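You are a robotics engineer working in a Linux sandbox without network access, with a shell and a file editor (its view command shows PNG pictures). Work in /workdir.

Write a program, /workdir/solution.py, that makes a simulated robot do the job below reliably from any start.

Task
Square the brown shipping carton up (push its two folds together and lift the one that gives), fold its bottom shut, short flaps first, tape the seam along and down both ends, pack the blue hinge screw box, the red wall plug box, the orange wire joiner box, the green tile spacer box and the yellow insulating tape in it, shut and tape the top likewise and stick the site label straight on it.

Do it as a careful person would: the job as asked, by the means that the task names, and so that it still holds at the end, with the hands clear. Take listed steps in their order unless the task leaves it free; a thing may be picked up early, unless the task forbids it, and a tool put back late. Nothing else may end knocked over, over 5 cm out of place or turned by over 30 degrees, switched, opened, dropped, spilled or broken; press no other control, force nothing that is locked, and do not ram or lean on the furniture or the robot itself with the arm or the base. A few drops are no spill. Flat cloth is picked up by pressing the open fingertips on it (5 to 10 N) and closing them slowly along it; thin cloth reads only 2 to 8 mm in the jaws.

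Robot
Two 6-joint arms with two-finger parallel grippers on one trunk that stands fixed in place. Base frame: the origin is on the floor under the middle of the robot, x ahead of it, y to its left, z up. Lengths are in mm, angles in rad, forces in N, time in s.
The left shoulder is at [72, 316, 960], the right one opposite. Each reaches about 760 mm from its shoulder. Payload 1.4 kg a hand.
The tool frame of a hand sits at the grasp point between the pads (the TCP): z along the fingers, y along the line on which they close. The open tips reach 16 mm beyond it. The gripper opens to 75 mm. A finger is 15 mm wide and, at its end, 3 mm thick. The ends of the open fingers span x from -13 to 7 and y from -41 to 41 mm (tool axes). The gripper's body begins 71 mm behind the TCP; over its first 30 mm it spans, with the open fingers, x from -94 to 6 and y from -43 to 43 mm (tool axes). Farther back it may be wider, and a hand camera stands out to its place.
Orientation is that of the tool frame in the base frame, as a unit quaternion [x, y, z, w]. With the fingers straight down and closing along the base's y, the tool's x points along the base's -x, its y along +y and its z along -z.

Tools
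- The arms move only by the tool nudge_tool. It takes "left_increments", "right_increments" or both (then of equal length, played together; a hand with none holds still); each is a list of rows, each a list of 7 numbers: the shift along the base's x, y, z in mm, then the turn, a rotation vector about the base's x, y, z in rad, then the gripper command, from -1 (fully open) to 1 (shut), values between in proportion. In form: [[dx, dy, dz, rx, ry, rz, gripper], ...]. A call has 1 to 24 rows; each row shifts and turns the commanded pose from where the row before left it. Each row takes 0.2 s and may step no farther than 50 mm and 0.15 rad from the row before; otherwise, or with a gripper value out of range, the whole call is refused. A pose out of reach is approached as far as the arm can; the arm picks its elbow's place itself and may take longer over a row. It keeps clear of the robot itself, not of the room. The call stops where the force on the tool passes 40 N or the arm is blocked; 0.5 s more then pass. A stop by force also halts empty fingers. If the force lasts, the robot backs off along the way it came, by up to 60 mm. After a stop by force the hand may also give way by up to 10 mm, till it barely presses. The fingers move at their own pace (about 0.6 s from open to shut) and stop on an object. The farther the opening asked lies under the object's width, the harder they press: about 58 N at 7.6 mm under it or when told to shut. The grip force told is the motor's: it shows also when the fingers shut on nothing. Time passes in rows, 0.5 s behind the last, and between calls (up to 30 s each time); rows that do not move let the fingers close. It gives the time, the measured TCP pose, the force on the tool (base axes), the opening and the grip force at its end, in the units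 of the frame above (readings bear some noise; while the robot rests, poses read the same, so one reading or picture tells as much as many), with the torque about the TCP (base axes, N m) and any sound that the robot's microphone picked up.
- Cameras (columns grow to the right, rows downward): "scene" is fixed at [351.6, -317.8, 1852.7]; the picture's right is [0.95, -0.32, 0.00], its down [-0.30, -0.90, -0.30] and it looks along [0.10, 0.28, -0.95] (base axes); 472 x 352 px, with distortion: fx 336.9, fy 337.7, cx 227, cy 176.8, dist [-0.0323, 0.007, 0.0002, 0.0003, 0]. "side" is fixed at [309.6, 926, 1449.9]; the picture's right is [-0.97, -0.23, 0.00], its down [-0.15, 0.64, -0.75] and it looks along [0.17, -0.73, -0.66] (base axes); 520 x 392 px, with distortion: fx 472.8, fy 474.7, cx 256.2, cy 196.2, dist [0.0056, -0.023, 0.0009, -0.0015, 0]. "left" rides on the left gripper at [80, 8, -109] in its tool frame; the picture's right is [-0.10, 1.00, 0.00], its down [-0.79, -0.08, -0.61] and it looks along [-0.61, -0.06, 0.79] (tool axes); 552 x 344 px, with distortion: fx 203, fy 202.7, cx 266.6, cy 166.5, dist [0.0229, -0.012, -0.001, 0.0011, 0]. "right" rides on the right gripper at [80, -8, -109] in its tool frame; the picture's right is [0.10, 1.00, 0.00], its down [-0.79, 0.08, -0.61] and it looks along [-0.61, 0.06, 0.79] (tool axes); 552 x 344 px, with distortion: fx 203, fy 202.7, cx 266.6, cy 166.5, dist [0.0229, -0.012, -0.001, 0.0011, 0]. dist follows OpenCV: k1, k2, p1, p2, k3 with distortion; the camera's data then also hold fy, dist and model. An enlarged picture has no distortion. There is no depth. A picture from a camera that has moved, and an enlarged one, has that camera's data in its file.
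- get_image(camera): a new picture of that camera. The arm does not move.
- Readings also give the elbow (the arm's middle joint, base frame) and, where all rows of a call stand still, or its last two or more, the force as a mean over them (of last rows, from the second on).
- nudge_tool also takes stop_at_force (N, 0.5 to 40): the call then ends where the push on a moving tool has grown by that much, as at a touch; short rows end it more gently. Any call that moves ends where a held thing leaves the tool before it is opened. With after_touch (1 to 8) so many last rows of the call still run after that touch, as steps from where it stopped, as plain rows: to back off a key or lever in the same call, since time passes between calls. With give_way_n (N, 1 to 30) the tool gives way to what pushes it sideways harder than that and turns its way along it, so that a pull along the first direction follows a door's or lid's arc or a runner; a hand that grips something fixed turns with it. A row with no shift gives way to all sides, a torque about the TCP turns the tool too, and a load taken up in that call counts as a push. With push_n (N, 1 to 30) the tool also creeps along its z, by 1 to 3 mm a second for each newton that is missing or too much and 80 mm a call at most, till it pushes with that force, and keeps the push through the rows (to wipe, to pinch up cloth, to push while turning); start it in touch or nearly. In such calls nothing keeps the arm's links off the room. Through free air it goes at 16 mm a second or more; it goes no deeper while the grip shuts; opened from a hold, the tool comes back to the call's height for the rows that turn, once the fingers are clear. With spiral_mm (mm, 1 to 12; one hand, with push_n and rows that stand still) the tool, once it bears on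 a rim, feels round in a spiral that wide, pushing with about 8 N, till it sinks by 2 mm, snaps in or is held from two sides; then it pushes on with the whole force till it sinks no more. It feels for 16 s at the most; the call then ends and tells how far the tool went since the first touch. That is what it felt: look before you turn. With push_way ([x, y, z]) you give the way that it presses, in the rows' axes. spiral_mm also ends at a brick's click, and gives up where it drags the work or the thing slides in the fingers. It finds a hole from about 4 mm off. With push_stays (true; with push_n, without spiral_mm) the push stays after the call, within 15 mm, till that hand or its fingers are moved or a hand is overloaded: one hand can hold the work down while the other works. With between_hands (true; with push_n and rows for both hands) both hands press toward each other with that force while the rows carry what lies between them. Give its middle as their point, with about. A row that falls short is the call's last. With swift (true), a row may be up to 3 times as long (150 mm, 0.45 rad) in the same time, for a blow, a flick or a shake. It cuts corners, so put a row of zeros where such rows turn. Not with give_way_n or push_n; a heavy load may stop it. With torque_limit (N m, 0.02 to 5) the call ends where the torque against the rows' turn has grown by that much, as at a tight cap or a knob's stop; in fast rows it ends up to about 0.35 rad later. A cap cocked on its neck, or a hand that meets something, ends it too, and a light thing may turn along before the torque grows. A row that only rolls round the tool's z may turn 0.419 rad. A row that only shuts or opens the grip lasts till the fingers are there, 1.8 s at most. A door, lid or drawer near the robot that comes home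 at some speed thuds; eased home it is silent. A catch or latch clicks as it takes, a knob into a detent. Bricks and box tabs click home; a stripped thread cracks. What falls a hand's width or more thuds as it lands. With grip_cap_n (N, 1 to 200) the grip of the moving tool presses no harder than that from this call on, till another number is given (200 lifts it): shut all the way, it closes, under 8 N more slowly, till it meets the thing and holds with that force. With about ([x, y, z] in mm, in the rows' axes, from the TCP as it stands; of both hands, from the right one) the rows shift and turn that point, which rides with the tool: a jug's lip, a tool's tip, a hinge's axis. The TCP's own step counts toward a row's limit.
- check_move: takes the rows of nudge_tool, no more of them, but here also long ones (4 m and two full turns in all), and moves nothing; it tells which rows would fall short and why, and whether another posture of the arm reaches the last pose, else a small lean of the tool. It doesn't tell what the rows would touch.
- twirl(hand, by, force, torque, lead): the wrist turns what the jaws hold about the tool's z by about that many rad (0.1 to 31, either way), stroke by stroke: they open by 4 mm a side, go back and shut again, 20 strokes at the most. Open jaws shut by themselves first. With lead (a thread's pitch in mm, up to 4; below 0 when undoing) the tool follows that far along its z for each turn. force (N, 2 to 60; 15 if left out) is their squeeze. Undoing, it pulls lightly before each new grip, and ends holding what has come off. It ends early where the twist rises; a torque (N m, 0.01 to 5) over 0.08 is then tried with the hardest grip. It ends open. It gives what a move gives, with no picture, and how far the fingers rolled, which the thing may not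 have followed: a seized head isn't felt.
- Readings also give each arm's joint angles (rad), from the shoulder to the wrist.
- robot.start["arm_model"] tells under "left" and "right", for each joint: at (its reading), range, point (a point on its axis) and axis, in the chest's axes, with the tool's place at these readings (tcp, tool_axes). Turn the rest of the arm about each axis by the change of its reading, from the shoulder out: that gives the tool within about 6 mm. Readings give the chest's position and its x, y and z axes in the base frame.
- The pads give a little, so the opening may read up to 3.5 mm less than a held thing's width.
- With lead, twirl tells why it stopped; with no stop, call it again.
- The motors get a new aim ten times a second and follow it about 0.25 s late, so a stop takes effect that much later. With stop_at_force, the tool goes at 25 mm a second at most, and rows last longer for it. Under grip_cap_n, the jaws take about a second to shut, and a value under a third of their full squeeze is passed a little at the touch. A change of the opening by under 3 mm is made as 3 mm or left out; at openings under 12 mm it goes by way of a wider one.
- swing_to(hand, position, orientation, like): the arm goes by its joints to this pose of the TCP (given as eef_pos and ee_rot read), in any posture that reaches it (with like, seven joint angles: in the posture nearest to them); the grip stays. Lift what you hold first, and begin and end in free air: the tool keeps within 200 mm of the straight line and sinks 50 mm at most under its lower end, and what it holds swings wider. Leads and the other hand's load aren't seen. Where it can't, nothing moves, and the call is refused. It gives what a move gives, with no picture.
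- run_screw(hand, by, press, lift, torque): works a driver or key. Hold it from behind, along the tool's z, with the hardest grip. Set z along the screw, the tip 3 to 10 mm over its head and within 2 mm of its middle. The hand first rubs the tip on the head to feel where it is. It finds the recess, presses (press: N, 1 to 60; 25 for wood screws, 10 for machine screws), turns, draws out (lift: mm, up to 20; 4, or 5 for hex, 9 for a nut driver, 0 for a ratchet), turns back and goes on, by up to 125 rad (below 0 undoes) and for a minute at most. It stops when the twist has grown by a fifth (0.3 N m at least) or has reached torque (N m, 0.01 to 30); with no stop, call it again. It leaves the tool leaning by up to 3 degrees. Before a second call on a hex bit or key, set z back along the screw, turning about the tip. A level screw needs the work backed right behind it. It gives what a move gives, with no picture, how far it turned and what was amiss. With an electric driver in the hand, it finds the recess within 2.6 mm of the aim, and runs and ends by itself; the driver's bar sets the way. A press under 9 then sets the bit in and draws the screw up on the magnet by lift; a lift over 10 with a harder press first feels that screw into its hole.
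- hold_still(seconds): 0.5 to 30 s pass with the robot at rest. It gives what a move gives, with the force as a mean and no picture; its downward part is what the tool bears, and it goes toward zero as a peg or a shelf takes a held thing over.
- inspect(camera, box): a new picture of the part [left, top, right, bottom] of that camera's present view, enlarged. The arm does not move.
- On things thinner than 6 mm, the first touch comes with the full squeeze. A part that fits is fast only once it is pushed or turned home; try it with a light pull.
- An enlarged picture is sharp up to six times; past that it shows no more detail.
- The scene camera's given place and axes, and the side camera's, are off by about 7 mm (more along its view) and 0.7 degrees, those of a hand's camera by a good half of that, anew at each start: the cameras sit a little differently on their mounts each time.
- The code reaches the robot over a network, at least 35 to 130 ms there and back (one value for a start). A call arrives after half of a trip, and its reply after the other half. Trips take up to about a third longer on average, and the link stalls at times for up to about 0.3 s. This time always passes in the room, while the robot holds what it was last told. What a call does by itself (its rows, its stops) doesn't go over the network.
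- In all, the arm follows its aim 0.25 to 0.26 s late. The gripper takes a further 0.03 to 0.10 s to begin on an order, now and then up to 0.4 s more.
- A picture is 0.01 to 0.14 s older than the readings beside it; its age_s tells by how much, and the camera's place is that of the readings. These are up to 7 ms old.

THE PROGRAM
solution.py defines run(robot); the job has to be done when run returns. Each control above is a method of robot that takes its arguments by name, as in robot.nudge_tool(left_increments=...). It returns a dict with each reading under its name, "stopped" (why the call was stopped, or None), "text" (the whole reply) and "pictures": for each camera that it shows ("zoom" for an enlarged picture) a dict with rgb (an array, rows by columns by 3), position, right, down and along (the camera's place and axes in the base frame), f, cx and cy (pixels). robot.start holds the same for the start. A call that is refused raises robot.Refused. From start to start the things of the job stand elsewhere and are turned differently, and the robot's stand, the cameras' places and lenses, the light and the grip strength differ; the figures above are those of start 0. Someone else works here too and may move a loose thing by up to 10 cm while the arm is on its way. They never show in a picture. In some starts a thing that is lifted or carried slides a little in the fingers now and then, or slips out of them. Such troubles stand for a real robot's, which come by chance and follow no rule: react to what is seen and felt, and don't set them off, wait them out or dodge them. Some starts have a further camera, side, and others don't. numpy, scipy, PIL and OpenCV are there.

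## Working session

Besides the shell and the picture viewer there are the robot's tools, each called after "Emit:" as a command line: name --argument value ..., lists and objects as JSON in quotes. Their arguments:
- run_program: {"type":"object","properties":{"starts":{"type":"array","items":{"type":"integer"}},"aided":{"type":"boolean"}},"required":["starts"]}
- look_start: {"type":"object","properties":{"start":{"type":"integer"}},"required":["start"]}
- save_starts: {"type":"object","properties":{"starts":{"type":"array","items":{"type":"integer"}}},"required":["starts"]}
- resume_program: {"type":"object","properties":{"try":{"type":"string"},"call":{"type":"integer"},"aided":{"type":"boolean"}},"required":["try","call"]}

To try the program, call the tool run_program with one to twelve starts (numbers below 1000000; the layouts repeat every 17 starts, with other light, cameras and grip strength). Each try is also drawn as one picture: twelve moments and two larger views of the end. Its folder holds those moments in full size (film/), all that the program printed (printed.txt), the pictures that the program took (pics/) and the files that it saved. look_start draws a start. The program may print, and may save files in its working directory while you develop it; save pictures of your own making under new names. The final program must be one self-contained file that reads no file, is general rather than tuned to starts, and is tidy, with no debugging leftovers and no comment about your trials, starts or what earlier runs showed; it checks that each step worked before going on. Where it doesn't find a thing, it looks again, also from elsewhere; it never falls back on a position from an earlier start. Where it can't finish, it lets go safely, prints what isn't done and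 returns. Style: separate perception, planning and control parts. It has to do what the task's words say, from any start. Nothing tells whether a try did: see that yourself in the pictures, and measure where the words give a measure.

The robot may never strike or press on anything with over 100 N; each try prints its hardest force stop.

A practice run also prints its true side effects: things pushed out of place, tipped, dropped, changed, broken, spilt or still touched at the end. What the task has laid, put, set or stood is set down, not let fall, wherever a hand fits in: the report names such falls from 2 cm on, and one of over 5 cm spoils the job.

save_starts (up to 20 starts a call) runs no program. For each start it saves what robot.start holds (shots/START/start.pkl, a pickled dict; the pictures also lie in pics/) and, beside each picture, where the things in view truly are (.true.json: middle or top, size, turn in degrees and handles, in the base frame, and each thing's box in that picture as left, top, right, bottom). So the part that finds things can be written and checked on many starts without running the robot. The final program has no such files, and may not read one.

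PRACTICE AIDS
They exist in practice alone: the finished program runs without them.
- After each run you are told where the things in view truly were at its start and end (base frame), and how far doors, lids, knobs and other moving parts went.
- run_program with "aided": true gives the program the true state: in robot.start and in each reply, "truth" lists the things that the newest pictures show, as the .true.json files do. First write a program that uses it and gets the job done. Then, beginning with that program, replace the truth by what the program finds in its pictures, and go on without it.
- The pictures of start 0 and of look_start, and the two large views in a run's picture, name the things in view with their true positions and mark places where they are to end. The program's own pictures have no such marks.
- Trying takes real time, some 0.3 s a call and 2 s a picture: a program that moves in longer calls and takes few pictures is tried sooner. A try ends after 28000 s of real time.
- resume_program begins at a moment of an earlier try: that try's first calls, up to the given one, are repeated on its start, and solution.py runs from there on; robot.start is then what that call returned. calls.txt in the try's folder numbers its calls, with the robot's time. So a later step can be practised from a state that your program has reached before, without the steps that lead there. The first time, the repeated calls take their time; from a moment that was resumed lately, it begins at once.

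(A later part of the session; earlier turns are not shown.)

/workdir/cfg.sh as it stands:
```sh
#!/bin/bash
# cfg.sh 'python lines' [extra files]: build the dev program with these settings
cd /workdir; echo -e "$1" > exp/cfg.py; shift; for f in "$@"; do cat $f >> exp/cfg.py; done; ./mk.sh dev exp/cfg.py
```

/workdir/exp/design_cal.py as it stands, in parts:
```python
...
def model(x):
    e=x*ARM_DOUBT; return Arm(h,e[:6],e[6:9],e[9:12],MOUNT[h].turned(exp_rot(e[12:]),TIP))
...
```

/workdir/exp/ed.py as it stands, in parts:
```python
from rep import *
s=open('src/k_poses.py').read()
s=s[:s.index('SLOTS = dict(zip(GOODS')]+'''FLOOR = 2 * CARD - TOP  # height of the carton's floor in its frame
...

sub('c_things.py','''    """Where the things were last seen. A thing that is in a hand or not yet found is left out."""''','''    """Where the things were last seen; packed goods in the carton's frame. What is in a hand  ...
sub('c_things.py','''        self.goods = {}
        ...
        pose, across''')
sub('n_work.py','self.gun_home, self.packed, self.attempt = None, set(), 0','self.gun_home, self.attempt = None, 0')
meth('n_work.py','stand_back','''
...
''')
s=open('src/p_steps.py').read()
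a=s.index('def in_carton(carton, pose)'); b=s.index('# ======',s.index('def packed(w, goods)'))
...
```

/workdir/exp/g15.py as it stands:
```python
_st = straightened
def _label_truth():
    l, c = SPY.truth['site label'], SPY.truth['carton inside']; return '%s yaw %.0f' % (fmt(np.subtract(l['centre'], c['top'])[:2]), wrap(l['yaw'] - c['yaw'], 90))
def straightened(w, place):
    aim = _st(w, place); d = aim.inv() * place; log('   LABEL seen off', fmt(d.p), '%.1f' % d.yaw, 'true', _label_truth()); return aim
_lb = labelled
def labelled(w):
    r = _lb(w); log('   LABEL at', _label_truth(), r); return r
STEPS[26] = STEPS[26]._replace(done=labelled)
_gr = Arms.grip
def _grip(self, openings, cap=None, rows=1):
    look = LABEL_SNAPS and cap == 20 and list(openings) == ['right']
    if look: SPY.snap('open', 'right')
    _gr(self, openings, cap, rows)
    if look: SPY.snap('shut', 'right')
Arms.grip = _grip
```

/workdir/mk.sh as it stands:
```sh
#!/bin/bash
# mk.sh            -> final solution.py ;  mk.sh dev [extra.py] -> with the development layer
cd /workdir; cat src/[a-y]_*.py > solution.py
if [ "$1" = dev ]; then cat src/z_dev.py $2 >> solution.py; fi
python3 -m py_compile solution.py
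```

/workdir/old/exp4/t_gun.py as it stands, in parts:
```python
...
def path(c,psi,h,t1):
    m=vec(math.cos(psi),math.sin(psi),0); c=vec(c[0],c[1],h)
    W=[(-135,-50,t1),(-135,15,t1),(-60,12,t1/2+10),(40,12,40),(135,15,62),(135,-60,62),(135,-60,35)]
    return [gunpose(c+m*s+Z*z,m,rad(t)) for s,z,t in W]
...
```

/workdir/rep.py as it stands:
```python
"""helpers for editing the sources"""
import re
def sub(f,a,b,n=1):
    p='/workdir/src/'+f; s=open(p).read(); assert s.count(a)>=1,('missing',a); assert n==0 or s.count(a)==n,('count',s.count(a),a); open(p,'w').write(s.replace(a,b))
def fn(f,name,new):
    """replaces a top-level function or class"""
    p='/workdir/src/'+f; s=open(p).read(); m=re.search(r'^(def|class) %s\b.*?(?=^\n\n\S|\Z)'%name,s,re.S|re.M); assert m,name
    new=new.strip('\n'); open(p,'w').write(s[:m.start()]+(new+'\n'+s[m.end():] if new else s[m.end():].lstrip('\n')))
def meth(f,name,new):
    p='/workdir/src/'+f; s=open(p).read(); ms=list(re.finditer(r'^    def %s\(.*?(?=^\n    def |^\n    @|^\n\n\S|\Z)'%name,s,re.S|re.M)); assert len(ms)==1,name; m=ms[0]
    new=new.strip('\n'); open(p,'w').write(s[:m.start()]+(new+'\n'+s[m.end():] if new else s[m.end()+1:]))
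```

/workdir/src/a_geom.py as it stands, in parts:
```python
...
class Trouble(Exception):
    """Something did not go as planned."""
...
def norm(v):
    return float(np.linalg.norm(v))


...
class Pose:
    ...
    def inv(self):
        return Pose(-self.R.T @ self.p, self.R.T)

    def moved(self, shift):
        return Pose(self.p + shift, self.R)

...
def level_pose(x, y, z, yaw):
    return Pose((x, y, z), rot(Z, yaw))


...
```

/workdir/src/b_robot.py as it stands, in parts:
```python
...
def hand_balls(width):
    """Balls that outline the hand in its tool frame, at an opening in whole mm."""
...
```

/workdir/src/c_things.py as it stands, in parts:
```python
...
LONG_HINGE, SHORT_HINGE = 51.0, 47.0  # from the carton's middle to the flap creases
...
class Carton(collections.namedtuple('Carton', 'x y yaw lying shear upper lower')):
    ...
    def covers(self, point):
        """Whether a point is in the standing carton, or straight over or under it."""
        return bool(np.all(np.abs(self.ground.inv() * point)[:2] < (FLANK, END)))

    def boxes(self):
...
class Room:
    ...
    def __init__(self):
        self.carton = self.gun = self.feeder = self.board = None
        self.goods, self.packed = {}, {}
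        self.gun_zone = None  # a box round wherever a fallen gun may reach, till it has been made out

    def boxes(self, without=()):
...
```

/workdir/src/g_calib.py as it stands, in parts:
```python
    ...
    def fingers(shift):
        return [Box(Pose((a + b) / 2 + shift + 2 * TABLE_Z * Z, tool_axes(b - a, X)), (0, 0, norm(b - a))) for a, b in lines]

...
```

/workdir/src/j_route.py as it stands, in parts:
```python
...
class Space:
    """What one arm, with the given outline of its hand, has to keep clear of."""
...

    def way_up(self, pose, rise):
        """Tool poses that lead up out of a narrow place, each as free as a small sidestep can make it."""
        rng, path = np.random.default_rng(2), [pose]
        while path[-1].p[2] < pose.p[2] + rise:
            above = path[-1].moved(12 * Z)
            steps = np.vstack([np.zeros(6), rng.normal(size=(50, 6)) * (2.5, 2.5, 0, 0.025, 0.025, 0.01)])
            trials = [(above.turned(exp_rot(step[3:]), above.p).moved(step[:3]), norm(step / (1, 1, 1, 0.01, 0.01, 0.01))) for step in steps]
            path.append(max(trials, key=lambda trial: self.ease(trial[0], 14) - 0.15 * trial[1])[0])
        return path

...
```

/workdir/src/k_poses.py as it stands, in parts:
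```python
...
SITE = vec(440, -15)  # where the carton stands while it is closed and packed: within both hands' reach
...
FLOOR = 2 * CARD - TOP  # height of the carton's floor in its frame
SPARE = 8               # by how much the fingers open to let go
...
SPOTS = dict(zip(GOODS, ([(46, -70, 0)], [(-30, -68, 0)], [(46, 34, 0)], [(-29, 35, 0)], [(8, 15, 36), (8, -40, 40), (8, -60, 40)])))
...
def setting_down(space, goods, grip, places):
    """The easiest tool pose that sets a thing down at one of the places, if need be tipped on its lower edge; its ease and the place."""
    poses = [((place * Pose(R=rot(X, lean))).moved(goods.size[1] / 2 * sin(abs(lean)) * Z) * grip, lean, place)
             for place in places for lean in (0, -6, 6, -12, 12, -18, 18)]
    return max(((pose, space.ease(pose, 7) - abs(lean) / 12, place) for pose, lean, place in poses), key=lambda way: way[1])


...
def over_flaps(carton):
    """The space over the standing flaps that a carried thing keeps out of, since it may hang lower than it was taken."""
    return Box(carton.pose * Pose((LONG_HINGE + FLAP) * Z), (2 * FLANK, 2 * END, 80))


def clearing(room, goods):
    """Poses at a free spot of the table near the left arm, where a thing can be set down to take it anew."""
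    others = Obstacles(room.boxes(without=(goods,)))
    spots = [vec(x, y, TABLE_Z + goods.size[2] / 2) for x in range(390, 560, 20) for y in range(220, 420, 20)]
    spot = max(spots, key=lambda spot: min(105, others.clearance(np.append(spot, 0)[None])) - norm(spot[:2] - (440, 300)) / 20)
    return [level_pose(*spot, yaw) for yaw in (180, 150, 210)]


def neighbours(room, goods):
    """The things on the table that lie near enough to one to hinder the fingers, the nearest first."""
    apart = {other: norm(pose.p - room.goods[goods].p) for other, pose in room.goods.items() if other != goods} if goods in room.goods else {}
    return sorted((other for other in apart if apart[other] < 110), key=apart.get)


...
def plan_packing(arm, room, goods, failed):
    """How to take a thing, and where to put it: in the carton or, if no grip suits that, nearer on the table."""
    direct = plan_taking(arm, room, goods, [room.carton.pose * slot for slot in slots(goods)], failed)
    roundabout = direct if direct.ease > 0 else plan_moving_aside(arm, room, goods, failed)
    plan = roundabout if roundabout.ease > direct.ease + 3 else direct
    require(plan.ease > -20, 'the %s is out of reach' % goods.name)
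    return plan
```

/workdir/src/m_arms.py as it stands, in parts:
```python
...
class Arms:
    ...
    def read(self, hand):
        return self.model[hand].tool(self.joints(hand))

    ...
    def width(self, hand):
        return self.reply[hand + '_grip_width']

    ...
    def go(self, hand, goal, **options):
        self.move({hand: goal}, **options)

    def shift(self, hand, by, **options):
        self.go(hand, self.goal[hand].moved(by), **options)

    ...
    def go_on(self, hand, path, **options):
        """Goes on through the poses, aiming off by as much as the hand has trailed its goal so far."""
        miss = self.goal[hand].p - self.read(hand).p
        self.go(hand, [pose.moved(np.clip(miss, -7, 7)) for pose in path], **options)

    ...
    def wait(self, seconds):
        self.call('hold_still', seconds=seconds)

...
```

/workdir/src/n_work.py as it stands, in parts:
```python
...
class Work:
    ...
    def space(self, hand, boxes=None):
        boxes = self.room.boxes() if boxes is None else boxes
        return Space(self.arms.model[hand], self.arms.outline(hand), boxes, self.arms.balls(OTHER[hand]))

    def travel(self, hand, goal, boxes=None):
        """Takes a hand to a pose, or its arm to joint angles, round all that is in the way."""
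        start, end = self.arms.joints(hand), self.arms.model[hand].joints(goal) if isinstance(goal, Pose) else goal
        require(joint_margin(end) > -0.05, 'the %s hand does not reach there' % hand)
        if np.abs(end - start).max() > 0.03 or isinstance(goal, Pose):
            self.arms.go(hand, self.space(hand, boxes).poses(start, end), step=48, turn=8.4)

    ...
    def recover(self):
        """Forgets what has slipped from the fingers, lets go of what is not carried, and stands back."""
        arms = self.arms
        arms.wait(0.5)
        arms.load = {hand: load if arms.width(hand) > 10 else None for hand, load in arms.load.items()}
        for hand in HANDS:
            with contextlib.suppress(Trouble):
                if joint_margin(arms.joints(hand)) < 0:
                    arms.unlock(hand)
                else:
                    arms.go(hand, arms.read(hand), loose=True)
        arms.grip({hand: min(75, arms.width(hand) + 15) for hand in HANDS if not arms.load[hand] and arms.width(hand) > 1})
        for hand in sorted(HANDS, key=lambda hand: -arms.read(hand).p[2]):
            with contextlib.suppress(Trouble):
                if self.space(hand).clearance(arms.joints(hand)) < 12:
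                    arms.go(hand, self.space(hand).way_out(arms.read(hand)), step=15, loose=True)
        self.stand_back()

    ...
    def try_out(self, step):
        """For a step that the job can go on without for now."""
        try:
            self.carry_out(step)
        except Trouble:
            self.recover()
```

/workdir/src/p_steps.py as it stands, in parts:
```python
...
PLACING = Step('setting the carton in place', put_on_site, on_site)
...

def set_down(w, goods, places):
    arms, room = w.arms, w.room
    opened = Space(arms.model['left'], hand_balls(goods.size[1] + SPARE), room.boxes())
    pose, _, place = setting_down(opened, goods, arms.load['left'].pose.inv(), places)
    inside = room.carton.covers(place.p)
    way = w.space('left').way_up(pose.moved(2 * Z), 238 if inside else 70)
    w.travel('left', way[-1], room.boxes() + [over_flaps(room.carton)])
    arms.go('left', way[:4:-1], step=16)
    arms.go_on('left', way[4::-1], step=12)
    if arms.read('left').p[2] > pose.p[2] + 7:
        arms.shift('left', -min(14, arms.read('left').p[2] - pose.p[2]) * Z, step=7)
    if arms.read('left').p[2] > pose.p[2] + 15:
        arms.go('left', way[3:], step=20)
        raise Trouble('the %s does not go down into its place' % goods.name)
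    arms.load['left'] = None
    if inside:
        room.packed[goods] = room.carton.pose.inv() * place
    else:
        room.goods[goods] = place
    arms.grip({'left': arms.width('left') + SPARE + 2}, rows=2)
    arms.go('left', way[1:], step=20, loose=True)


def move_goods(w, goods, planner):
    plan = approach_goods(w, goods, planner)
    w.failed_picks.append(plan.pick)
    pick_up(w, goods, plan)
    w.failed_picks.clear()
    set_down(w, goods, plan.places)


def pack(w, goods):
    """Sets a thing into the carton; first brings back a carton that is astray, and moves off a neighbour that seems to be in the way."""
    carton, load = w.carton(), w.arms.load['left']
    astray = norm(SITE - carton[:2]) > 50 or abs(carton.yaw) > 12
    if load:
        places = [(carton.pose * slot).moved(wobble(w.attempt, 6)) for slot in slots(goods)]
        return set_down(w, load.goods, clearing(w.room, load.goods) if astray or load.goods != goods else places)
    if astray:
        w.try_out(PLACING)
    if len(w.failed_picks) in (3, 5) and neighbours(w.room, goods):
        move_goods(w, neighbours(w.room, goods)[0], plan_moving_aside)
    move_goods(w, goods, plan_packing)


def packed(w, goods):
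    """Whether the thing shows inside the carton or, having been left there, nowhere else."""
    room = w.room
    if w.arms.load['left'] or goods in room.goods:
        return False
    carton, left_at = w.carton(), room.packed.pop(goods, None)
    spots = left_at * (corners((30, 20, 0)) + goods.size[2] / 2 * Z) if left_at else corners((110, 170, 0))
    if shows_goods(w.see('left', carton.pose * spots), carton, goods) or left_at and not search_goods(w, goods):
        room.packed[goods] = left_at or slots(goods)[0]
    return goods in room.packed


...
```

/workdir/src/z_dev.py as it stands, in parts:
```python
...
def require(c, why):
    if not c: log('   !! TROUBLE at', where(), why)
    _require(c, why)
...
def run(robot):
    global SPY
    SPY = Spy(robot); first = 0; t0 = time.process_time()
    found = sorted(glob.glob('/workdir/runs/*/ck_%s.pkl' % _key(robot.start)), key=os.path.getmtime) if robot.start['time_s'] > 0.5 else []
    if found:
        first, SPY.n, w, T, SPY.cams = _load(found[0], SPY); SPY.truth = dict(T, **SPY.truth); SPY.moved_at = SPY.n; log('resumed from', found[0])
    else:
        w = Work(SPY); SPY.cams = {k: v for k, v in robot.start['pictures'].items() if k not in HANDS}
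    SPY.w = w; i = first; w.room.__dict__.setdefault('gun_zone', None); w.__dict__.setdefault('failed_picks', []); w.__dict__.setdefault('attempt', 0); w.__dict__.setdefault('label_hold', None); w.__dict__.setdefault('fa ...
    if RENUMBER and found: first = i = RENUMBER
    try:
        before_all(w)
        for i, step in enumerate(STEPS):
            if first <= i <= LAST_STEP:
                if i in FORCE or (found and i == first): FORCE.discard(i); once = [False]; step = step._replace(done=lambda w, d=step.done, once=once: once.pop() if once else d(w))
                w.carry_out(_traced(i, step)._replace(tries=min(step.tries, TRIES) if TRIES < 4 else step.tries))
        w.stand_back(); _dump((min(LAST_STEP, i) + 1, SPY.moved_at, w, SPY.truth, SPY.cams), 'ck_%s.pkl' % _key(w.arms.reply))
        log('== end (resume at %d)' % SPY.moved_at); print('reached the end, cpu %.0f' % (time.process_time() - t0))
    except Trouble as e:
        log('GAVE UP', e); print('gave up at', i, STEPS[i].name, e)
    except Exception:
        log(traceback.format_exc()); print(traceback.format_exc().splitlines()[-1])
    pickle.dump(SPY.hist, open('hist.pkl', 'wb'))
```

```bash
cd /workdir && cp -r src bak/src_096 && python3 - <<'E'
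from rep import *
sub('j_route.py','''    def way_up(self, pose, rise):
        """Tool poses that lead up out of a narrow place, each as free as a small sidestep can make it."""''','''    def way_up(self, pose, rise, drift=0.0):
        """Tool poses that lead up out of a narrow place, `drift` aside at each, and each as free as a small sidestep can make it."""''')
sub('j_route.py','above = path[-1].moved(12 * Z)','above = path[-1].moved(12 * Z + drift)')
fn('k_poses.py','slots','''
def slots(room, goods):
    """The poses, in the carton's frame, that a thing may be packed in: its own or, if it will not go down there, on top of a box."""
    tops = [(*pose.p[:2], other.size[2]) for other, pose in room.packed.items() if pose.p[2] < FLOOR + 30]
    failures = room.stopped_short[goods]
    spots = [tops[failures % len(tops)]] if failures > 1 and tops else SPOTS[goods]
    return [level_pose(x, y, FLOOR + under + goods.size[2] / 2, 90) for x, y, under in spots]


def headroom(carton, goods, place):
    """How much higher than its place a thing may rest without hindering the flaps."""
    return min(45, SHORT_HINGE - 8 - (carton.pose.inv() * place.p)[2] - goods.size[2] / 2)
''')
sub('k_poses.py','for slot in slots(goods)], failed)','for slot in slots(room, goods)], failed)')
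sub('c_things.py','''        self.goods, self.packed = {}, {}
''','''        self.goods, self.packed = {}, {}
        self.stopped_short = collections.Counter()  # how often each thing has not gone down into its place
''')
fn('p_steps.py','set_down','''
def set_down(w, goods, places):
    """Lowers the held thing till it rests. To the table it comes aslant, which lays it flat if it has swung down between the fingers."""
    arms, room, grip = w.arms, w.room, w.arms.load['left'].pose.inv()
    opened = Space(arms.model['left'], hand_balls(goods.size[1] + SPARE), room.boxes())
    pose, _, place = setting_down(opened, goods, grip, places)
    inside = room.carton.covers(place.p)
    rise, drift = (238, 0) if inside else (90, math.copysign(9, -grip.p[0]) * place.R[:, 0])
    way = w.space('left').way_up(pose.moved(2 * Z), rise, drift)
    w.travel('left', way[-1], room.boxes() + [over_flaps(room.carton)])
    arms.go('left', way[:4:-1], step=16)
    arms.go_on('left', way[4::-1], step=12)
    require(arms.width('left') > 10, 'the %s has slipped from the fingers' % goods.name)
    if arms.read('left').p[2] > pose.p[2] + 7:
        arms.shift('left', -min(14, arms.read('left').p[2] - pose.p[2]) * Z, step=7)
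    short = arms.read('left').p[2] - pose.p[2]
    if short > 15:
        way, place = way[min(round(short / 12), 6):], place.moved(short * Z)
        arms.go('left', way[0], step=12)
        if not (inside and room.stopped_short[goods] and headroom(room.carton, goods, place.moved(-short * Z)) > short):
            room.stopped_short[goods] += inside
            arms.go('left', way[1:], step=20)
            raise Trouble('the %s does not go down into its place' % goods.name)
    arms.load['left'] = None
    if inside:
        room.packed[goods] = room.carton.pose.inv() * place
    else:
        room.goods[goods] = place
    arms.grip({'left': arms.width('left') + SPARE + 2}, rows=2)
    arms.go('left', way[1:], step=20, loose=True)
''')
sub('p_steps.py','''        way, place = way[min(round(short / 12), 6):], place.moved(short * Z)
        arms.go('left', way[0], step=12)
        if not (inside and room.stopped_short[goods] and headroom(room.carton, goods, place.moved(-short * Z)) > short):
            room.stopped_short[goods] += inside
            arms.go('left', way[1:], step=20)
            raise Trouble('the %s does not go down into its place' % goods.name)
''','''        way = way[min(round(short / 12), 6):]
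        if not (inside and room.stopped_short[goods] and short < headroom(room.carton, goods, place)):
            room.stopped_short[goods] += inside
            arms.go('left', way, step=20)
            raise Trouble('the %s does not go down into its place' % goods.name)
        place = place.moved(short * Z)
        arms.go('left', way[0], step=12)
''')
fn('p_steps.py','pack','''
def pack(w, goods):
    """Sets a thing into the carton. What is still in the hand is first laid on the table, to be taken anew; a carton that is astray
    is brought back, and a neighbour that seems to be in the way is moved off."""
    carton, load = w.carton(), w.arms.load['left']
    if load:
        set_down(w, load.goods, clearing(w.room, load.goods))
    if norm(SITE - carton[:2]) > 50 or abs(carton.yaw) > 12:
        w.try_out(PLACING)
    if len(w.failed_picks) in (3, 5) and neighbours(w.room, goods):
        move_goods(w, neighbours(w.room, goods)[0], plan_moving_aside)
    move_goods(w, goods, plan_packing)
''')
sub('p_steps.py','left_at or slots(goods)[0]','left_at or slots(room, goods)[0]')
sub('n_work.py','''        arms.wait(0.5)
        arms.load = {hand: load if arms.width(hand) > 10 else None for hand, load in arms.load.items()}
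''','''        arms.wait(1.5)
        arms.load = {hand: load if arms.width(hand) > 10 else None for hand, load in arms.load.items()}
''')
sub('z_dev.py',"w.room.__dict__.setdefault('gun_zone', None);","w.room.__dict__.setdefault('gun_zone', None); w.room.__dict__.setdefault('stopped_short', collections.Counter());")
E
grep -n "wobble" src/*.py | cut -c1-120; sed -n '/def carton(/,/^$/p' src/n_work.py; sed -n '/^def put_on_site/,/^def swing_over/p' src/p_steps.py
```

```text
src/k_poses.py:21:def wobble(attempt, size):
    def carton(self, stand_back=True):
        """The carton as it is now; looked at anew if the arms have moved since."""
        if self.carton_seen_at != self.arms.moves:
            if stand_back:
                self.stand_back()
            self.room.carton = self.eyes.carton(self.guesses or [self.room.carton])
            self.guesses, self.carton_seen_at = [], self.arms.moves
        return self.room.carton

def put_on_site(w, site=SITE):
    """Moves the standing carton to where both hands reach all of it, and sets it square."""
    carton = w.carton()
    target = carton.but(x=site[0], y=site[1], yaw=0, shear=0 if pliable(carton) else carton.shear)
    w.expect(target)
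    if pliable(carton):
        carry_by_short_flaps(w, carton, target)
    else:
        K, z = target.pose, 38 if carton.lower == FOLDED else 15
        take_by_end_walls(w, carton.pose, 0, z, 6, turned=True)
        w.arms.move({hand: [on_end_wall(K, hand, 0, z, press=6), on_end_wall(K, hand, 0, z, gap=30)] for hand in HANDS},
                    step=8, turn=4)
    w.suppose(target)


def on_site(w):
    carton = w.carton()
    far, askew = (15, 4) if max(carton.upper) < 15 else (25, 6)
    return norm(SITE - carton[:2]) < far and abs(carton.yaw) < askew and (abs(carton.shear) < 3 or not pliable(carton))


PLACING = Step('setting the carton in place', put_on_site, on_site)


def swing_over(w):
```

```bash
cd /workdir && sed -n 21,24p src/k_poses.py && python3 - <<'E'
from rep import *
sub('k_poses.py','''    return [level_pose(x, y, FLOOR + under + goods.size[2] / 2, 90) for x, y, under in spots]''','''    return [level_pose(x, y, FLOOR + under + goods.size[2] / 2, 90) for x, y, under in spots]''')
fn('k_poses.py','wobble','')
E
sed -n 14,26p src/k_poses.py; export OMP_NUM_THREADS=1; ./mk.sh && ./dry.py 0 5 -m 0 | tail -4; ./cfg.sh "INJECT=lambda w: False\nLABEL_SNAPS=False\nLAST_STEP=18\nSNAP='set_down:(9|10|11|2[0-9])'" exp/g13.py exp/g15.py
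```

```text
def wobble(attempt, size):
    """A small level shift that differs from one attempt to the next, so that a retry does not repeat a near miss."""
    return size * vec(cos(125 * attempt), sin(125 * attempt), 0) if attempt else 0 * Z



def touch(frame, point, axes, force=(0, 0, 0), tip=TIP):
    """The tool pose that has `tip` at a point and pushes there with a force; all three are given in the frame."""
    return (frame * Pose(vec(*point) - axes @ tip, axes)).pushing(frame.R @ force, frame * point)


def flap_axes(flap, angle):
    """A flap's direction from its crease, and the normal of its outer face."""
    return cos(angle) * Z + sin(angle) * INWARD[flap], sin(angle) * Z - cos(angle) * INWARD[flap]


def on_flap(flap, angle, out, gap=0.0, y=0.0):
24 fold_long_flaps:34 lc L0:-13 L5:-13
24 fold_long_flaps:35 lc L0:-13 L5:-13
27 carry_gun:15 rt L0:-4 L5:-4
calls/robot s/cpu 0:316/781/38 5:310/783/35
```

Emit:
resume_program --try "095_start85" --call 422 --aided true

```text
start 85: the program ran to its end; ended at 794 s after 209 calls; force stops 0; side effects: none; picture: runs/096_start85/film.png
truly, at the start (base frame, mm): brown shipping carton middle [520.0, 100.0, 742.0], turned -90.0 degrees; blue hinge screw box middle [398.0, 312.0, 759.0], turned 68.0 degrees; brown shipping carton inside top [475.0, 100.0, 828.0], turned -90.0 degrees; red wall plug box middle [418.0, 500.0, 760.0], turned -6.0 degrees; orange wire joiner box middle [703.0, 355.0, 758.0], turned -160.0 degrees; green tile spacer box middle [525.0, 311.0, 757.0], turned -90.0 degrees; yellow insulating tape middle [632.0, 482.0, 749.0], turned -110.0 degrees; site label middle [440.0, -415.0, 815.0], turned -90.0 degrees; brown shipping carton back bottom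 flap middle [426.0, -70.0, 752.0], turned to 0.0 degrees (shut 90.0, open 0.0); brown shipping carton right bottom flap middle [430.0, -105.0, 745.0], turned to -0.0 degrees (shut 90.0, open 0.0); brown shipping carton front bottom flap middle [426.0, 100.0, 742.0], turned to 0.0 degrees (shut 90.0, open 0.0); brown shipping carton left bottom flap middle [430.0, 135.0, 749.0], turned to 0.0 degrees (shut 90.0, open 0.0); brown shipping carton back wall middle [520.0, -70.0, 752.0], turned to 178.0 degrees (shut 90.0, open 0.0); brown shipping carton left wall middle [520.0, 135.0, 749.0], turned to 2.0 degrees (shut 90.0, open 0.0); brown shipping carton back top flap middle [614.0, -70.0, 752.0], turned to 0.0 degrees (shut 90.0, open 0.0); brown shipping carton front top flap middle [614.0, 100.0, 742.0], turned to 0.0 degrees (shut 90.0, open 0.0)
truly, at the end (base frame, mm): brown shipping carton middle [520.0, -10.0, 792.0], turned -91.0 degrees; blue hinge screw box middle [477.0, -81.0, 766.0], turned -91.0 degrees; brown shipping carton inside top [434.0, -9.0, 748.0], turned -91.0 degrees; red wall plug box middle [403.0, -77.0, 767.0], turned 90.0 degrees; orange wire joiner box middle [482.0, 15.0, 764.0], turned 81.0 degrees; green tile spacer box middle [404.0, 19.0, 764.0], turned -92.0 degrees; yellow insulating tape middle [442.0, -69.0, 796.0], turned 159.0 degrees; site label middle [440.0, -415.0, 815.0], turned -90.0 degrees; label feeder middle [466.0, -415.0, 777.0], turned -90.0 degrees; brown shipping carton right top flap middle [432.0, -134.0, 882.0], turned to -1.5 degrees (shut 90.0, open 0.0)
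truly, parts that move: brown shipping carton back bottom flap turns from 90 (shut) to 0 (open) degrees: 0 at the start, -12.1 to 90.3 on the way, 90.1 at the end; brown shipping carton right bottom flap turns from 90 (shut) to 0 (open) degrees: -0 at the start, -0 to 120.4 on the way, 89.8 at the end; brown shipping carton front bottom flap turns from 90 (shut) to 0 (open) degrees: 0 at the start, -2.1 to 90.3 on the way, 90.1 at the end; brown shipping carton left bottom flap turns from 90 (shut) to 0 (open) degrees: 0 at the start, -0.1 to 122.9 on the way, 89.8 at the end; brown shipping carton back wall turns from 90 (shut) to 0 (open) degrees: 178 at the start, 45 to 178 on the way, 91.3 at the end; brown shipping carton left wall turns from 90 (shut) to 0 (open) degrees: 2 at the start, 2 to 135 on the way, 88.7 at the end; brown shipping carton back top flap turns from 90 (shut) to 0 (open) degrees: 0 at the start, -1.9 to 1.7 on the way, 1 at the end; brown shipping carton front top flap turns from 90 (shut) to 0 (open) degrees: 0 at the start, -8.1 to 3.8 on the way, 1.4 at the end
reached the end, cpu 24
```

```bash
cd /workdir && sed 's/ e(\(.*\)) F/ e(\1) F/' runs/096_start85/log.txt | cut -c1-130 | sed -n 1,48p; ls runs/096_start85/s0*.png | head -20 | xargs -n1 basename | tr '\n' ' '
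```

```text
resumed from /workdir/runs/095_start85/ck_562.1_10356.pkl
== 15 packing the red wall plug box (resume at 422, t=562)
#424 approach_goods:2 L(287 511 1064) e(-1 -0 -1) F(0 -0 0) w74.5 | S(433 -10) y-1.0 s1 (1 1 -0 0)
#426 approach_goods:12 L(383 507 832) e(-0 1 4) F(-0 0 -0) w74.5
#429 pick_up:2 L(392 505 799) e(0 2 5) F(0 -0 1) w74.5
#431 pick_up:3 L(401 501 758) e(-0 1 3) F(0 0 1) w74.5
#433 pick_up:5 L(400 500 757) e(-1 0 1) F(-1 -0 -1) w53.9
#435 pick_up:10 L(388 501 815) e(-0 -2 -2) F(-1 -1 -2) w53.9
#437 set_down:8 L(408 -40 1017) e(1 -1 3) F(-4 3 -2) w54.4
#439 set_down:9 L(409 -47 836) e(2 -2 4) F(2 -2 0) w54.4
#442 set_down:10 L(400 -69 821) e(-4 -14 53) F(-2 0 15) w54.1 | S(433 -10) y-1.0 s1 (1 1 -0 -4)
#445 set_down:13 L(400 -70 820) e(-4 -15 66) F(-4 3 16) w54.1 | S(433 -10) y-1.0 s1 (1 1 -0 -5)
#447 set_down:19 L(408 -41 1012) e(1 -2 -1) F(4 -4 2) w54.0 | S(433 -10) y-1.0 s1 (1 1 -0 -1)
   !! step failed: the red wall plug box does not go down into its place
#449 wait:1
#451 recover:10 L(407 -42 1017) e(0 -1 5) F(-2 2 -2) w54.0
#453 recover:10 R(288 -512 1061) e(-0 1 -2) F(1 -0 -0) w0.0
#455 recover:16 R(287 -513 1060) e(-1 2 -5) F(1 -0 0) w0.0
#457 recover:16 L(289 510 1067) e(2 -1 1) F(2 2 1) w54.0
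== 15 packing the red wall plug box (resume at 457, t=602)
#459 carton:4 R(287 -513 1060) e(-1 2 -5) F(-0 0 0) w0.0
   SEEN S(436 -9) y-0.6 s1 (1 2 -0 -1)  TRUE S(433 -10) y-1.0 s1 (1 1 -0 -1) fits (1.06) 1 1.06
#462 set_down:8 L(446 304 863) e(4 4 5) F(1 -0 -0) w54.0
#464 set_down:9 L(417 301 823) e(2 1 1) F(2 -0 -0) w54.0
#467 set_down:10 L(434 301 802) e(66 2 39) F(3 -0 11) w54.0
#470 set_down:13 L(377 301 749) e(9 2 1) F(-1 -0 -1) w54.0
#472 set_down:28 L(372 300 749) e(4 1 1) F(1 -0 -0) w64.0
#474 set_down:29 L(439 300 859) e(-3 -0 1) F(-3 0 -0) w64.0
#477 approach_goods:2 L(440 300 860) e(-2 -0 1) F(-0 -0 0) w75.0
#479 approach_goods:12 L(352 301 829) e(1 1 0) F(1 0 1) w75.0
#482 approach_goods:12 L(303 302 829) e(1 0 1) F(2 1 1) w75.0
#485 pick_up:2 L(311 301 797) e(1 0 3) F(-0 0 1) w75.0
#487 pick_up:3 L(320 303 760) e(2 2 2) F(-0 -1 2) w75.0
#489 pick_up:5 L(318 302 759) e(0 1 1) F(-1 0 1) w53.9
#491 pick_up:10 L(305 302 817) e(-1 0 -0) F(0 0 -1) w53.9
#493 set_down:8 L(410 -37 1018) e(2 0 5) F(-1 -1 -1) w53.9
#495 set_down:9 L(410 -46 832) e(1 1 0) F(2 -1 -1) w53.9
#498 set_down:10 L(408 -58 780) e(3 -1 8) F(-1 1 0) w53.9
#501 set_down:13 L(407 -58 771) e(2 0 8) F(1 -1 2) w53.9
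#503 set_down:28 L(408 -58 771) e(3 -1 8) F(1 -0 1) w63.8
#505 set_down:29 L(407 -38 1011) e(-2 -1 -2) F(4 -3 3) w63.8
#508 carton:4 L(288 510 1065) e(0 -1 -0) F(0 -1 0) w63.8
   SEEN S(436 -9) y-0.7 s1 (1 1 0 -1)  TRUE S(433 -10) y-1.0 s1 (1 1 -0 -1) fits (1.05) 1 1.05
== 16 packing the orange wire joiner box (resume at 508, t=651)
#512 approach_goods:2 L(288 511 1065) e(0 -1 -1) F(0 1 0) w74.8
#514 approach_goods:12 L(660 341 813) e(-3 -1 1) F(-5 -1 1) w74.8
#517 pick_up:2 L(686 350 788) e(0 -2 3) F(-4 -0 1) w74.8
#519 pick_up:3 L(706 359 759) e(-0 -2 4) F(-4 0 1) w74.8
s0440_set_down-9_side.png s0443_set_down-10_side.png s0448_fail_side.png s0465_set_down-9_side.png s0468_set_down-10_side.png s0475_set_down-29_side.png s0496_set_down-9_side.png s0499_set_down-10_side.png s0506_set_down-29_side.png s0528_set_down-9_side.png s0531_set_down-10_side.png s0536_set_down-29_side.png s0557_set_down-9_side.png s0560_set_down-10_side.png s0565_set_down-29_side.png s0587_set_down-9_side.png s0590_set_down-10_side.png s0595_set_down-29_side.png s0619_set_down-9_side.png s0622_set_down-10_side.png 
```

```bash
cd /workdir && rm -f v/a.png; python3 - <<'E'
import cv2,glob,numpy as np
fs=sorted(glob.glob('runs/096_start85/s0*.png'))
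fs=[f for f in fs if any(k in f for k in('s0465','s0468','s0475'))]
ims=[cv2.imread(f) for f in fs]; print([i.shape for i in ims])
p=[f for f in sorted(glob.glob('runs/096_start85/pics/*left*.png'))][:3]; print(p)
a=np.hstack([cv2.resize(i,(400,340)) for i in ims]); b=np.hstack([cv2.resize(cv2.imread(f),(400,250)) for f in p])
cv2.imwrite('v/a.png',np.vstack([a,b]))
E
```

```text
[(392, 520, 3), (392, 520, 3), (392, 520, 3)]
['runs/096_start85/pics/471_left.png', 'runs/096_start85/pics/526_left.png', 'runs/096_start85/pics/529_left.png']
```

View /workdir/v/a.png

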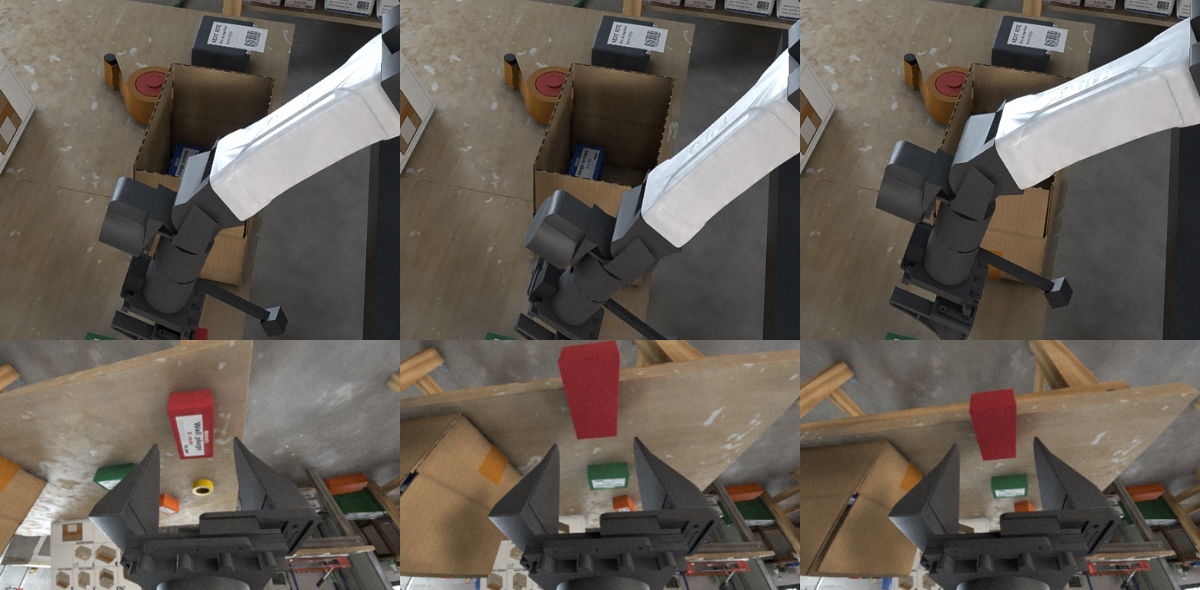

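```bash
cd /workdir && python3 - <<'E'
from rep import *
sub('k_poses.py','for x in range(390, 560, 20) for y in range(220, 420, 20)]','for x in range(420, 560, 20) for y in range(220, 420, 20)]')
sub('p_steps.py','math.copysign(9, -grip.p[0])','math.copysign(6, -grip.p[0])')
E
for s in 78 79 87 80; do echo "--- $s"; grep -n "^== \|!!\|GUN\|CARRY\|PUSH\|LABEL\|thud\|stopped\|GAVE\|CHECK" runs/095_start$s/log.txt | sed 's/ | S.*//; s/ e(.*) F/ F/' | cut -c1-125 | grep -v "packing\|folding" | head -32; done
```

```text
--- 78
1:== 0 finding the things (resume at 0, t=0)
23:== 1 sliding the flat carton within reach (resume at 61, t=72)
34:== 2 squaring the carton up (resume at 79, t=106)
38:#87 pin_lower_layer:4 w0.0 CHECK left hand would fall short: row 4, 5, 6, 7, 8 (row 4: the arm would meet the robot's body
57:== 2 squaring the carton up (resume at 119, t=158)
61:#127 pin_lower_layer:4 w0.0 CHECK left hand would fall short: row 6, 7, 8 (row 6: the arm would meet the robot's body; sho
78:== 2 squaring the carton up (resume at 155, t=209)
90:#178 pin_lower_layer:4 w0.0 CHECK left hand would fall short: row 8 (row 8: the arm would meet the robot's body; short by 
109:== 3 standing it bottom up (resume at 210, t=284)
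122:== 4 setting the carton in place (resume at 233, t=315)
174:== 10 taping the bottom (resume at 325, t=449)
177:   GUN seen (298 -410 769) 0 r0 true (296 -412 769) yaw 0.0 tilt 0 fresh
231:   GUN seen (299 -416 769) 2 r0 true (298 -421 769) yaw 2.0 tilt 0 fresh
240:== 11 laying it down (resume at 456, t=611)
253:== 12 standing it upright (resume at 479, t=642)
329:#625 pick_up:10 L(553 255 817) F(-0 -0 -0) w24.6 stopped in row 6 (left hand): the held thing left the tool; the commande
330:   !! step failed: the move was stopped: stopped in row 6 (left hand): the held thing left the tool; the commanded pose i
410:== 25 taping the top (resume at 778, t=1022)
413:   GUN seen (300 -417 769) 2 r0 true (298 -421 769) yaw 2.0 tilt 0 fresh
420:#798 take_gun:8 R(319 -419 873) F(-0 -0 -0) w2.2 stopped in row 11 (right hand): the held thing left the tool; the comman
432:   GUN seen (305 -437 769) 0 r0 true (305 -439 769) yaw 1.0 tilt 0 fresh
488:   GUN seen (305 -417 769) 1 r0 true (303 -421 769) yaw 1.0 tilt 0 fresh
497:   LABEL at (-62 -516) yaw -27 False
498:== 26 sticking the label on (resume at 958, t=1221)
511:   LABEL seen off (0 -4 0) 0.2 true (-37 2) yaw 2
529:   LABEL at (-44 0) yaw 2 True
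532:   GUN seen (305 -418 769) 1 r0 true (303 -421 769) yaw 1.0 tilt 0 fresh
534:== end (resume at 1027)
--- 79
1:== 0 finding the things (resume at 0, t=0)
23:== 1 sliding the flat carton within reach (resume at 61, t=72)
34:== 2 squaring the carton up (resume at 79, t=106)
56:== 3 standing it bottom up (resume at 119, t=160)
69:== 4 setting the carton in place (resume at 142, t=191)
122:== 10 taping the bottom (resume at 236, t=328)
125:   GUN seen (354 -411 769) 2 r0 true (351 -412 769) yaw 2.0 tilt 0 fresh
180:   GUN seen (357 -401 769) 3 r0 true (353 -402 769) yaw 3.0 tilt 0 fresh
189:== 11 laying it down (resume at 369, t=495)
202:== 12 standing it upright (resume at 392, t=526)
236:#459 pick_up:10 L(307 192 816) F(0 -0 0) w26.0 stopped in row 5 (left hand): the held thing left the tool; the commanded 
237:   !! step failed: the move was stopped: stopped in row 5 (left hand): the held thing left the tool; the commanded pose i
368:== 25 taping the top (resume at 707, t=936)
371:   GUN seen (357 -402 769) 3 r0 true (353 -402 769) yaw 3.0 tilt 0 fresh
426:   GUN seen (356 -399 769) 3 r0 true (352 -400 769) yaw 2.0 tilt 0 old
435:   LABEL at (-96 -500) yaw -1 False
436:== 26 sticking the label on (resume at 840, t=1098)
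450:   LABEL seen off (0 0 0) -0.0 true (-44 7) yaw 5
468:   LABEL at (-47 0) yaw 3 True
471:   GUN seen (356 -399 769) 3 r0 true (352 -400 769) yaw 2.0 tilt 0 fresh
473:== end (resume at 911)
--- 87
1:== 0 finding the things (resume at 0, t=0)
24:== 1 sliding the flat carton within reach (resume at 63, t=76)
35:== 2 squaring the carton up (resume at 81, t=110)
39:#89 pin_lower_layer:4 w0.0 CHECK left hand would fall short: row 5, 6, 7, 8 (row 5: the arm would meet the robot's body; s
58:== 3 standing it bottom up (resume at 121, t=166)
71:== 4 setting the carton in place (resume at 144, t=199)
93:== 6 setting the carton in place (resume at 182, t=255)
132:== 10 taping the bottom (resume at 251, t=363)
135:   GUN seen (339 -367 769) -6 r0 true (333 -364 769) yaw -7.0 tilt 0 fresh
167:#323 tape_left_half:9 R(545 -423 1127) F(1 0 0) w0.0 heard: thud stopped in row 6 (right hand): the held thing left the t
180:   GUN seen (512 -469 760) 89 r90 true (515 -472 758) yaw 89.0 tilt 90 fresh
184:   CARRY (0 4 0) 74.0 roll 90 -> (339 -367 769) -6 0
210:   GUN seen (351 -394 769) 0 r0 true (345 -391 769) yaw 0.0 tilt 0 fresh
214:   !! step failed: the move was stopped: stopped in row 6 (right hand): the held thing left the tool; the commanded pose 
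222:== 10 taping the bottom (resume at 442, t=568)
227:   GUN seen (351 -392 769) 0 r0 true (345 -391 769) yaw 0.0 tilt 0 fresh
269:   GUN seen (341 -372 769) -5 r0 true (336 -371 769) yaw -6.0 tilt 0 fresh
274:== 10 taping the bottom (resume at 544, t=686)
279:   GUN seen (343 -372 769) -5 r0 true (336 -371 769) yaw -6.0 tilt 0 fresh
316:   GUN seen (344 -373 769) -5 r0 true (338 -371 769) yaw -6.0 tilt 0 fresh
325:== 11 laying it down (resume at 645, t=815)
338:== 12 standing it upright (resume at 668, t=849)
345:   !! TROUBLE at stand_up:11 the topmost flap is not between the fingers
346:   !! step failed: the topmost flap is not between the fingers
355:== 12 standing it upright (resume at 695, t=880)
358:#703 stand_up:5 w0.0 CHECK left hand would fall short: row 3 (row 3: joint 6 at its end (1 is at the shoulder); short by 
369:== 13 setting the carton in place (resume at 720, t=922)
376:#734 carton:4 w0.0 CHECK left hand would fall short: row 1 (row 1: joint 4 at its end (1 is at the shoulder); short by 9.
378:#736 recover:10 w0.0 CHECK left hand would fall short: row 1 (row 1: joint 4 at its end (1 is at the shoulder); short by 
382:#742 recover:16 w0.0 CHECK left hand would fall short: row 1 (row 1: joint 4 at its end (1 is at the shoulder); short by 
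516:== 25 taping the top (resume at 991, t=1291)
519:   GUN seen (345 -373 769) -5 r0 true (338 -371 769) yaw -6.0 tilt 0 fresh
--- 80
1:== 0 finding the things (resume at 0, t=0)
23:== 1 sliding the flat carton within reach (resume at 61, t=74)
33:== 1 sliding the flat carton within reach (resume at 77, t=108)
42:== 2 squaring the carton up (resume at 92, t=132)
61:== 3 standing it bottom up (resume at 126, t=185)
74:== 4 setting the carton in place (resume at 149, t=216)
127:== 10 taping the bottom (resume at 243, t=354)
134:   !! TROUBLE at survey_gun:19 the tape gun is not to be made out
144:   GUN seen (534 -309 769) -6 r0 true (524 -308 769) yaw -6.0 tilt 0 fresh
148:   CARRY (-45 1 4) 42.0 roll 0 -> (538 -279 769) -6 0
168:   GUN seen (559 -282 769) -4 r0 true (547 -282 769) yaw -4.0 tilt 0 fresh
227:   GUN seen (536 -281 769) -5 r0 true (526 -282 769) yaw -6.0 tilt 0 fresh
236:== 11 laying it down (resume at 491, t=625)
249:== 12 standing it upright (resume at 514, t=657)
389:== 25 taping the top (resume at 775, t=1022)
395:   GUN seen (538 -282 769) -6 r0 true (526 -282 769) yaw -6.0 tilt 0 old
455:   GUN seen (541 -278 769) -5 r0 true (530 -280 769) yaw -6.0 tilt 0 old
464:   LABEL at (64 -384) yaw 8 False
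465:== 26 sticking the label on (resume at 942, t=1224)
477:   LABEL seen off (0 3 0) -2.6 true (-41 6) yaw 1
495:   LABEL at (-42 0) yaw 4 True
501:   GUN seen (542 -282 769) -6 r0 true (530 -280 769) yaw -6.0 tilt 0 fresh
504:== end (resume at 1026)
```

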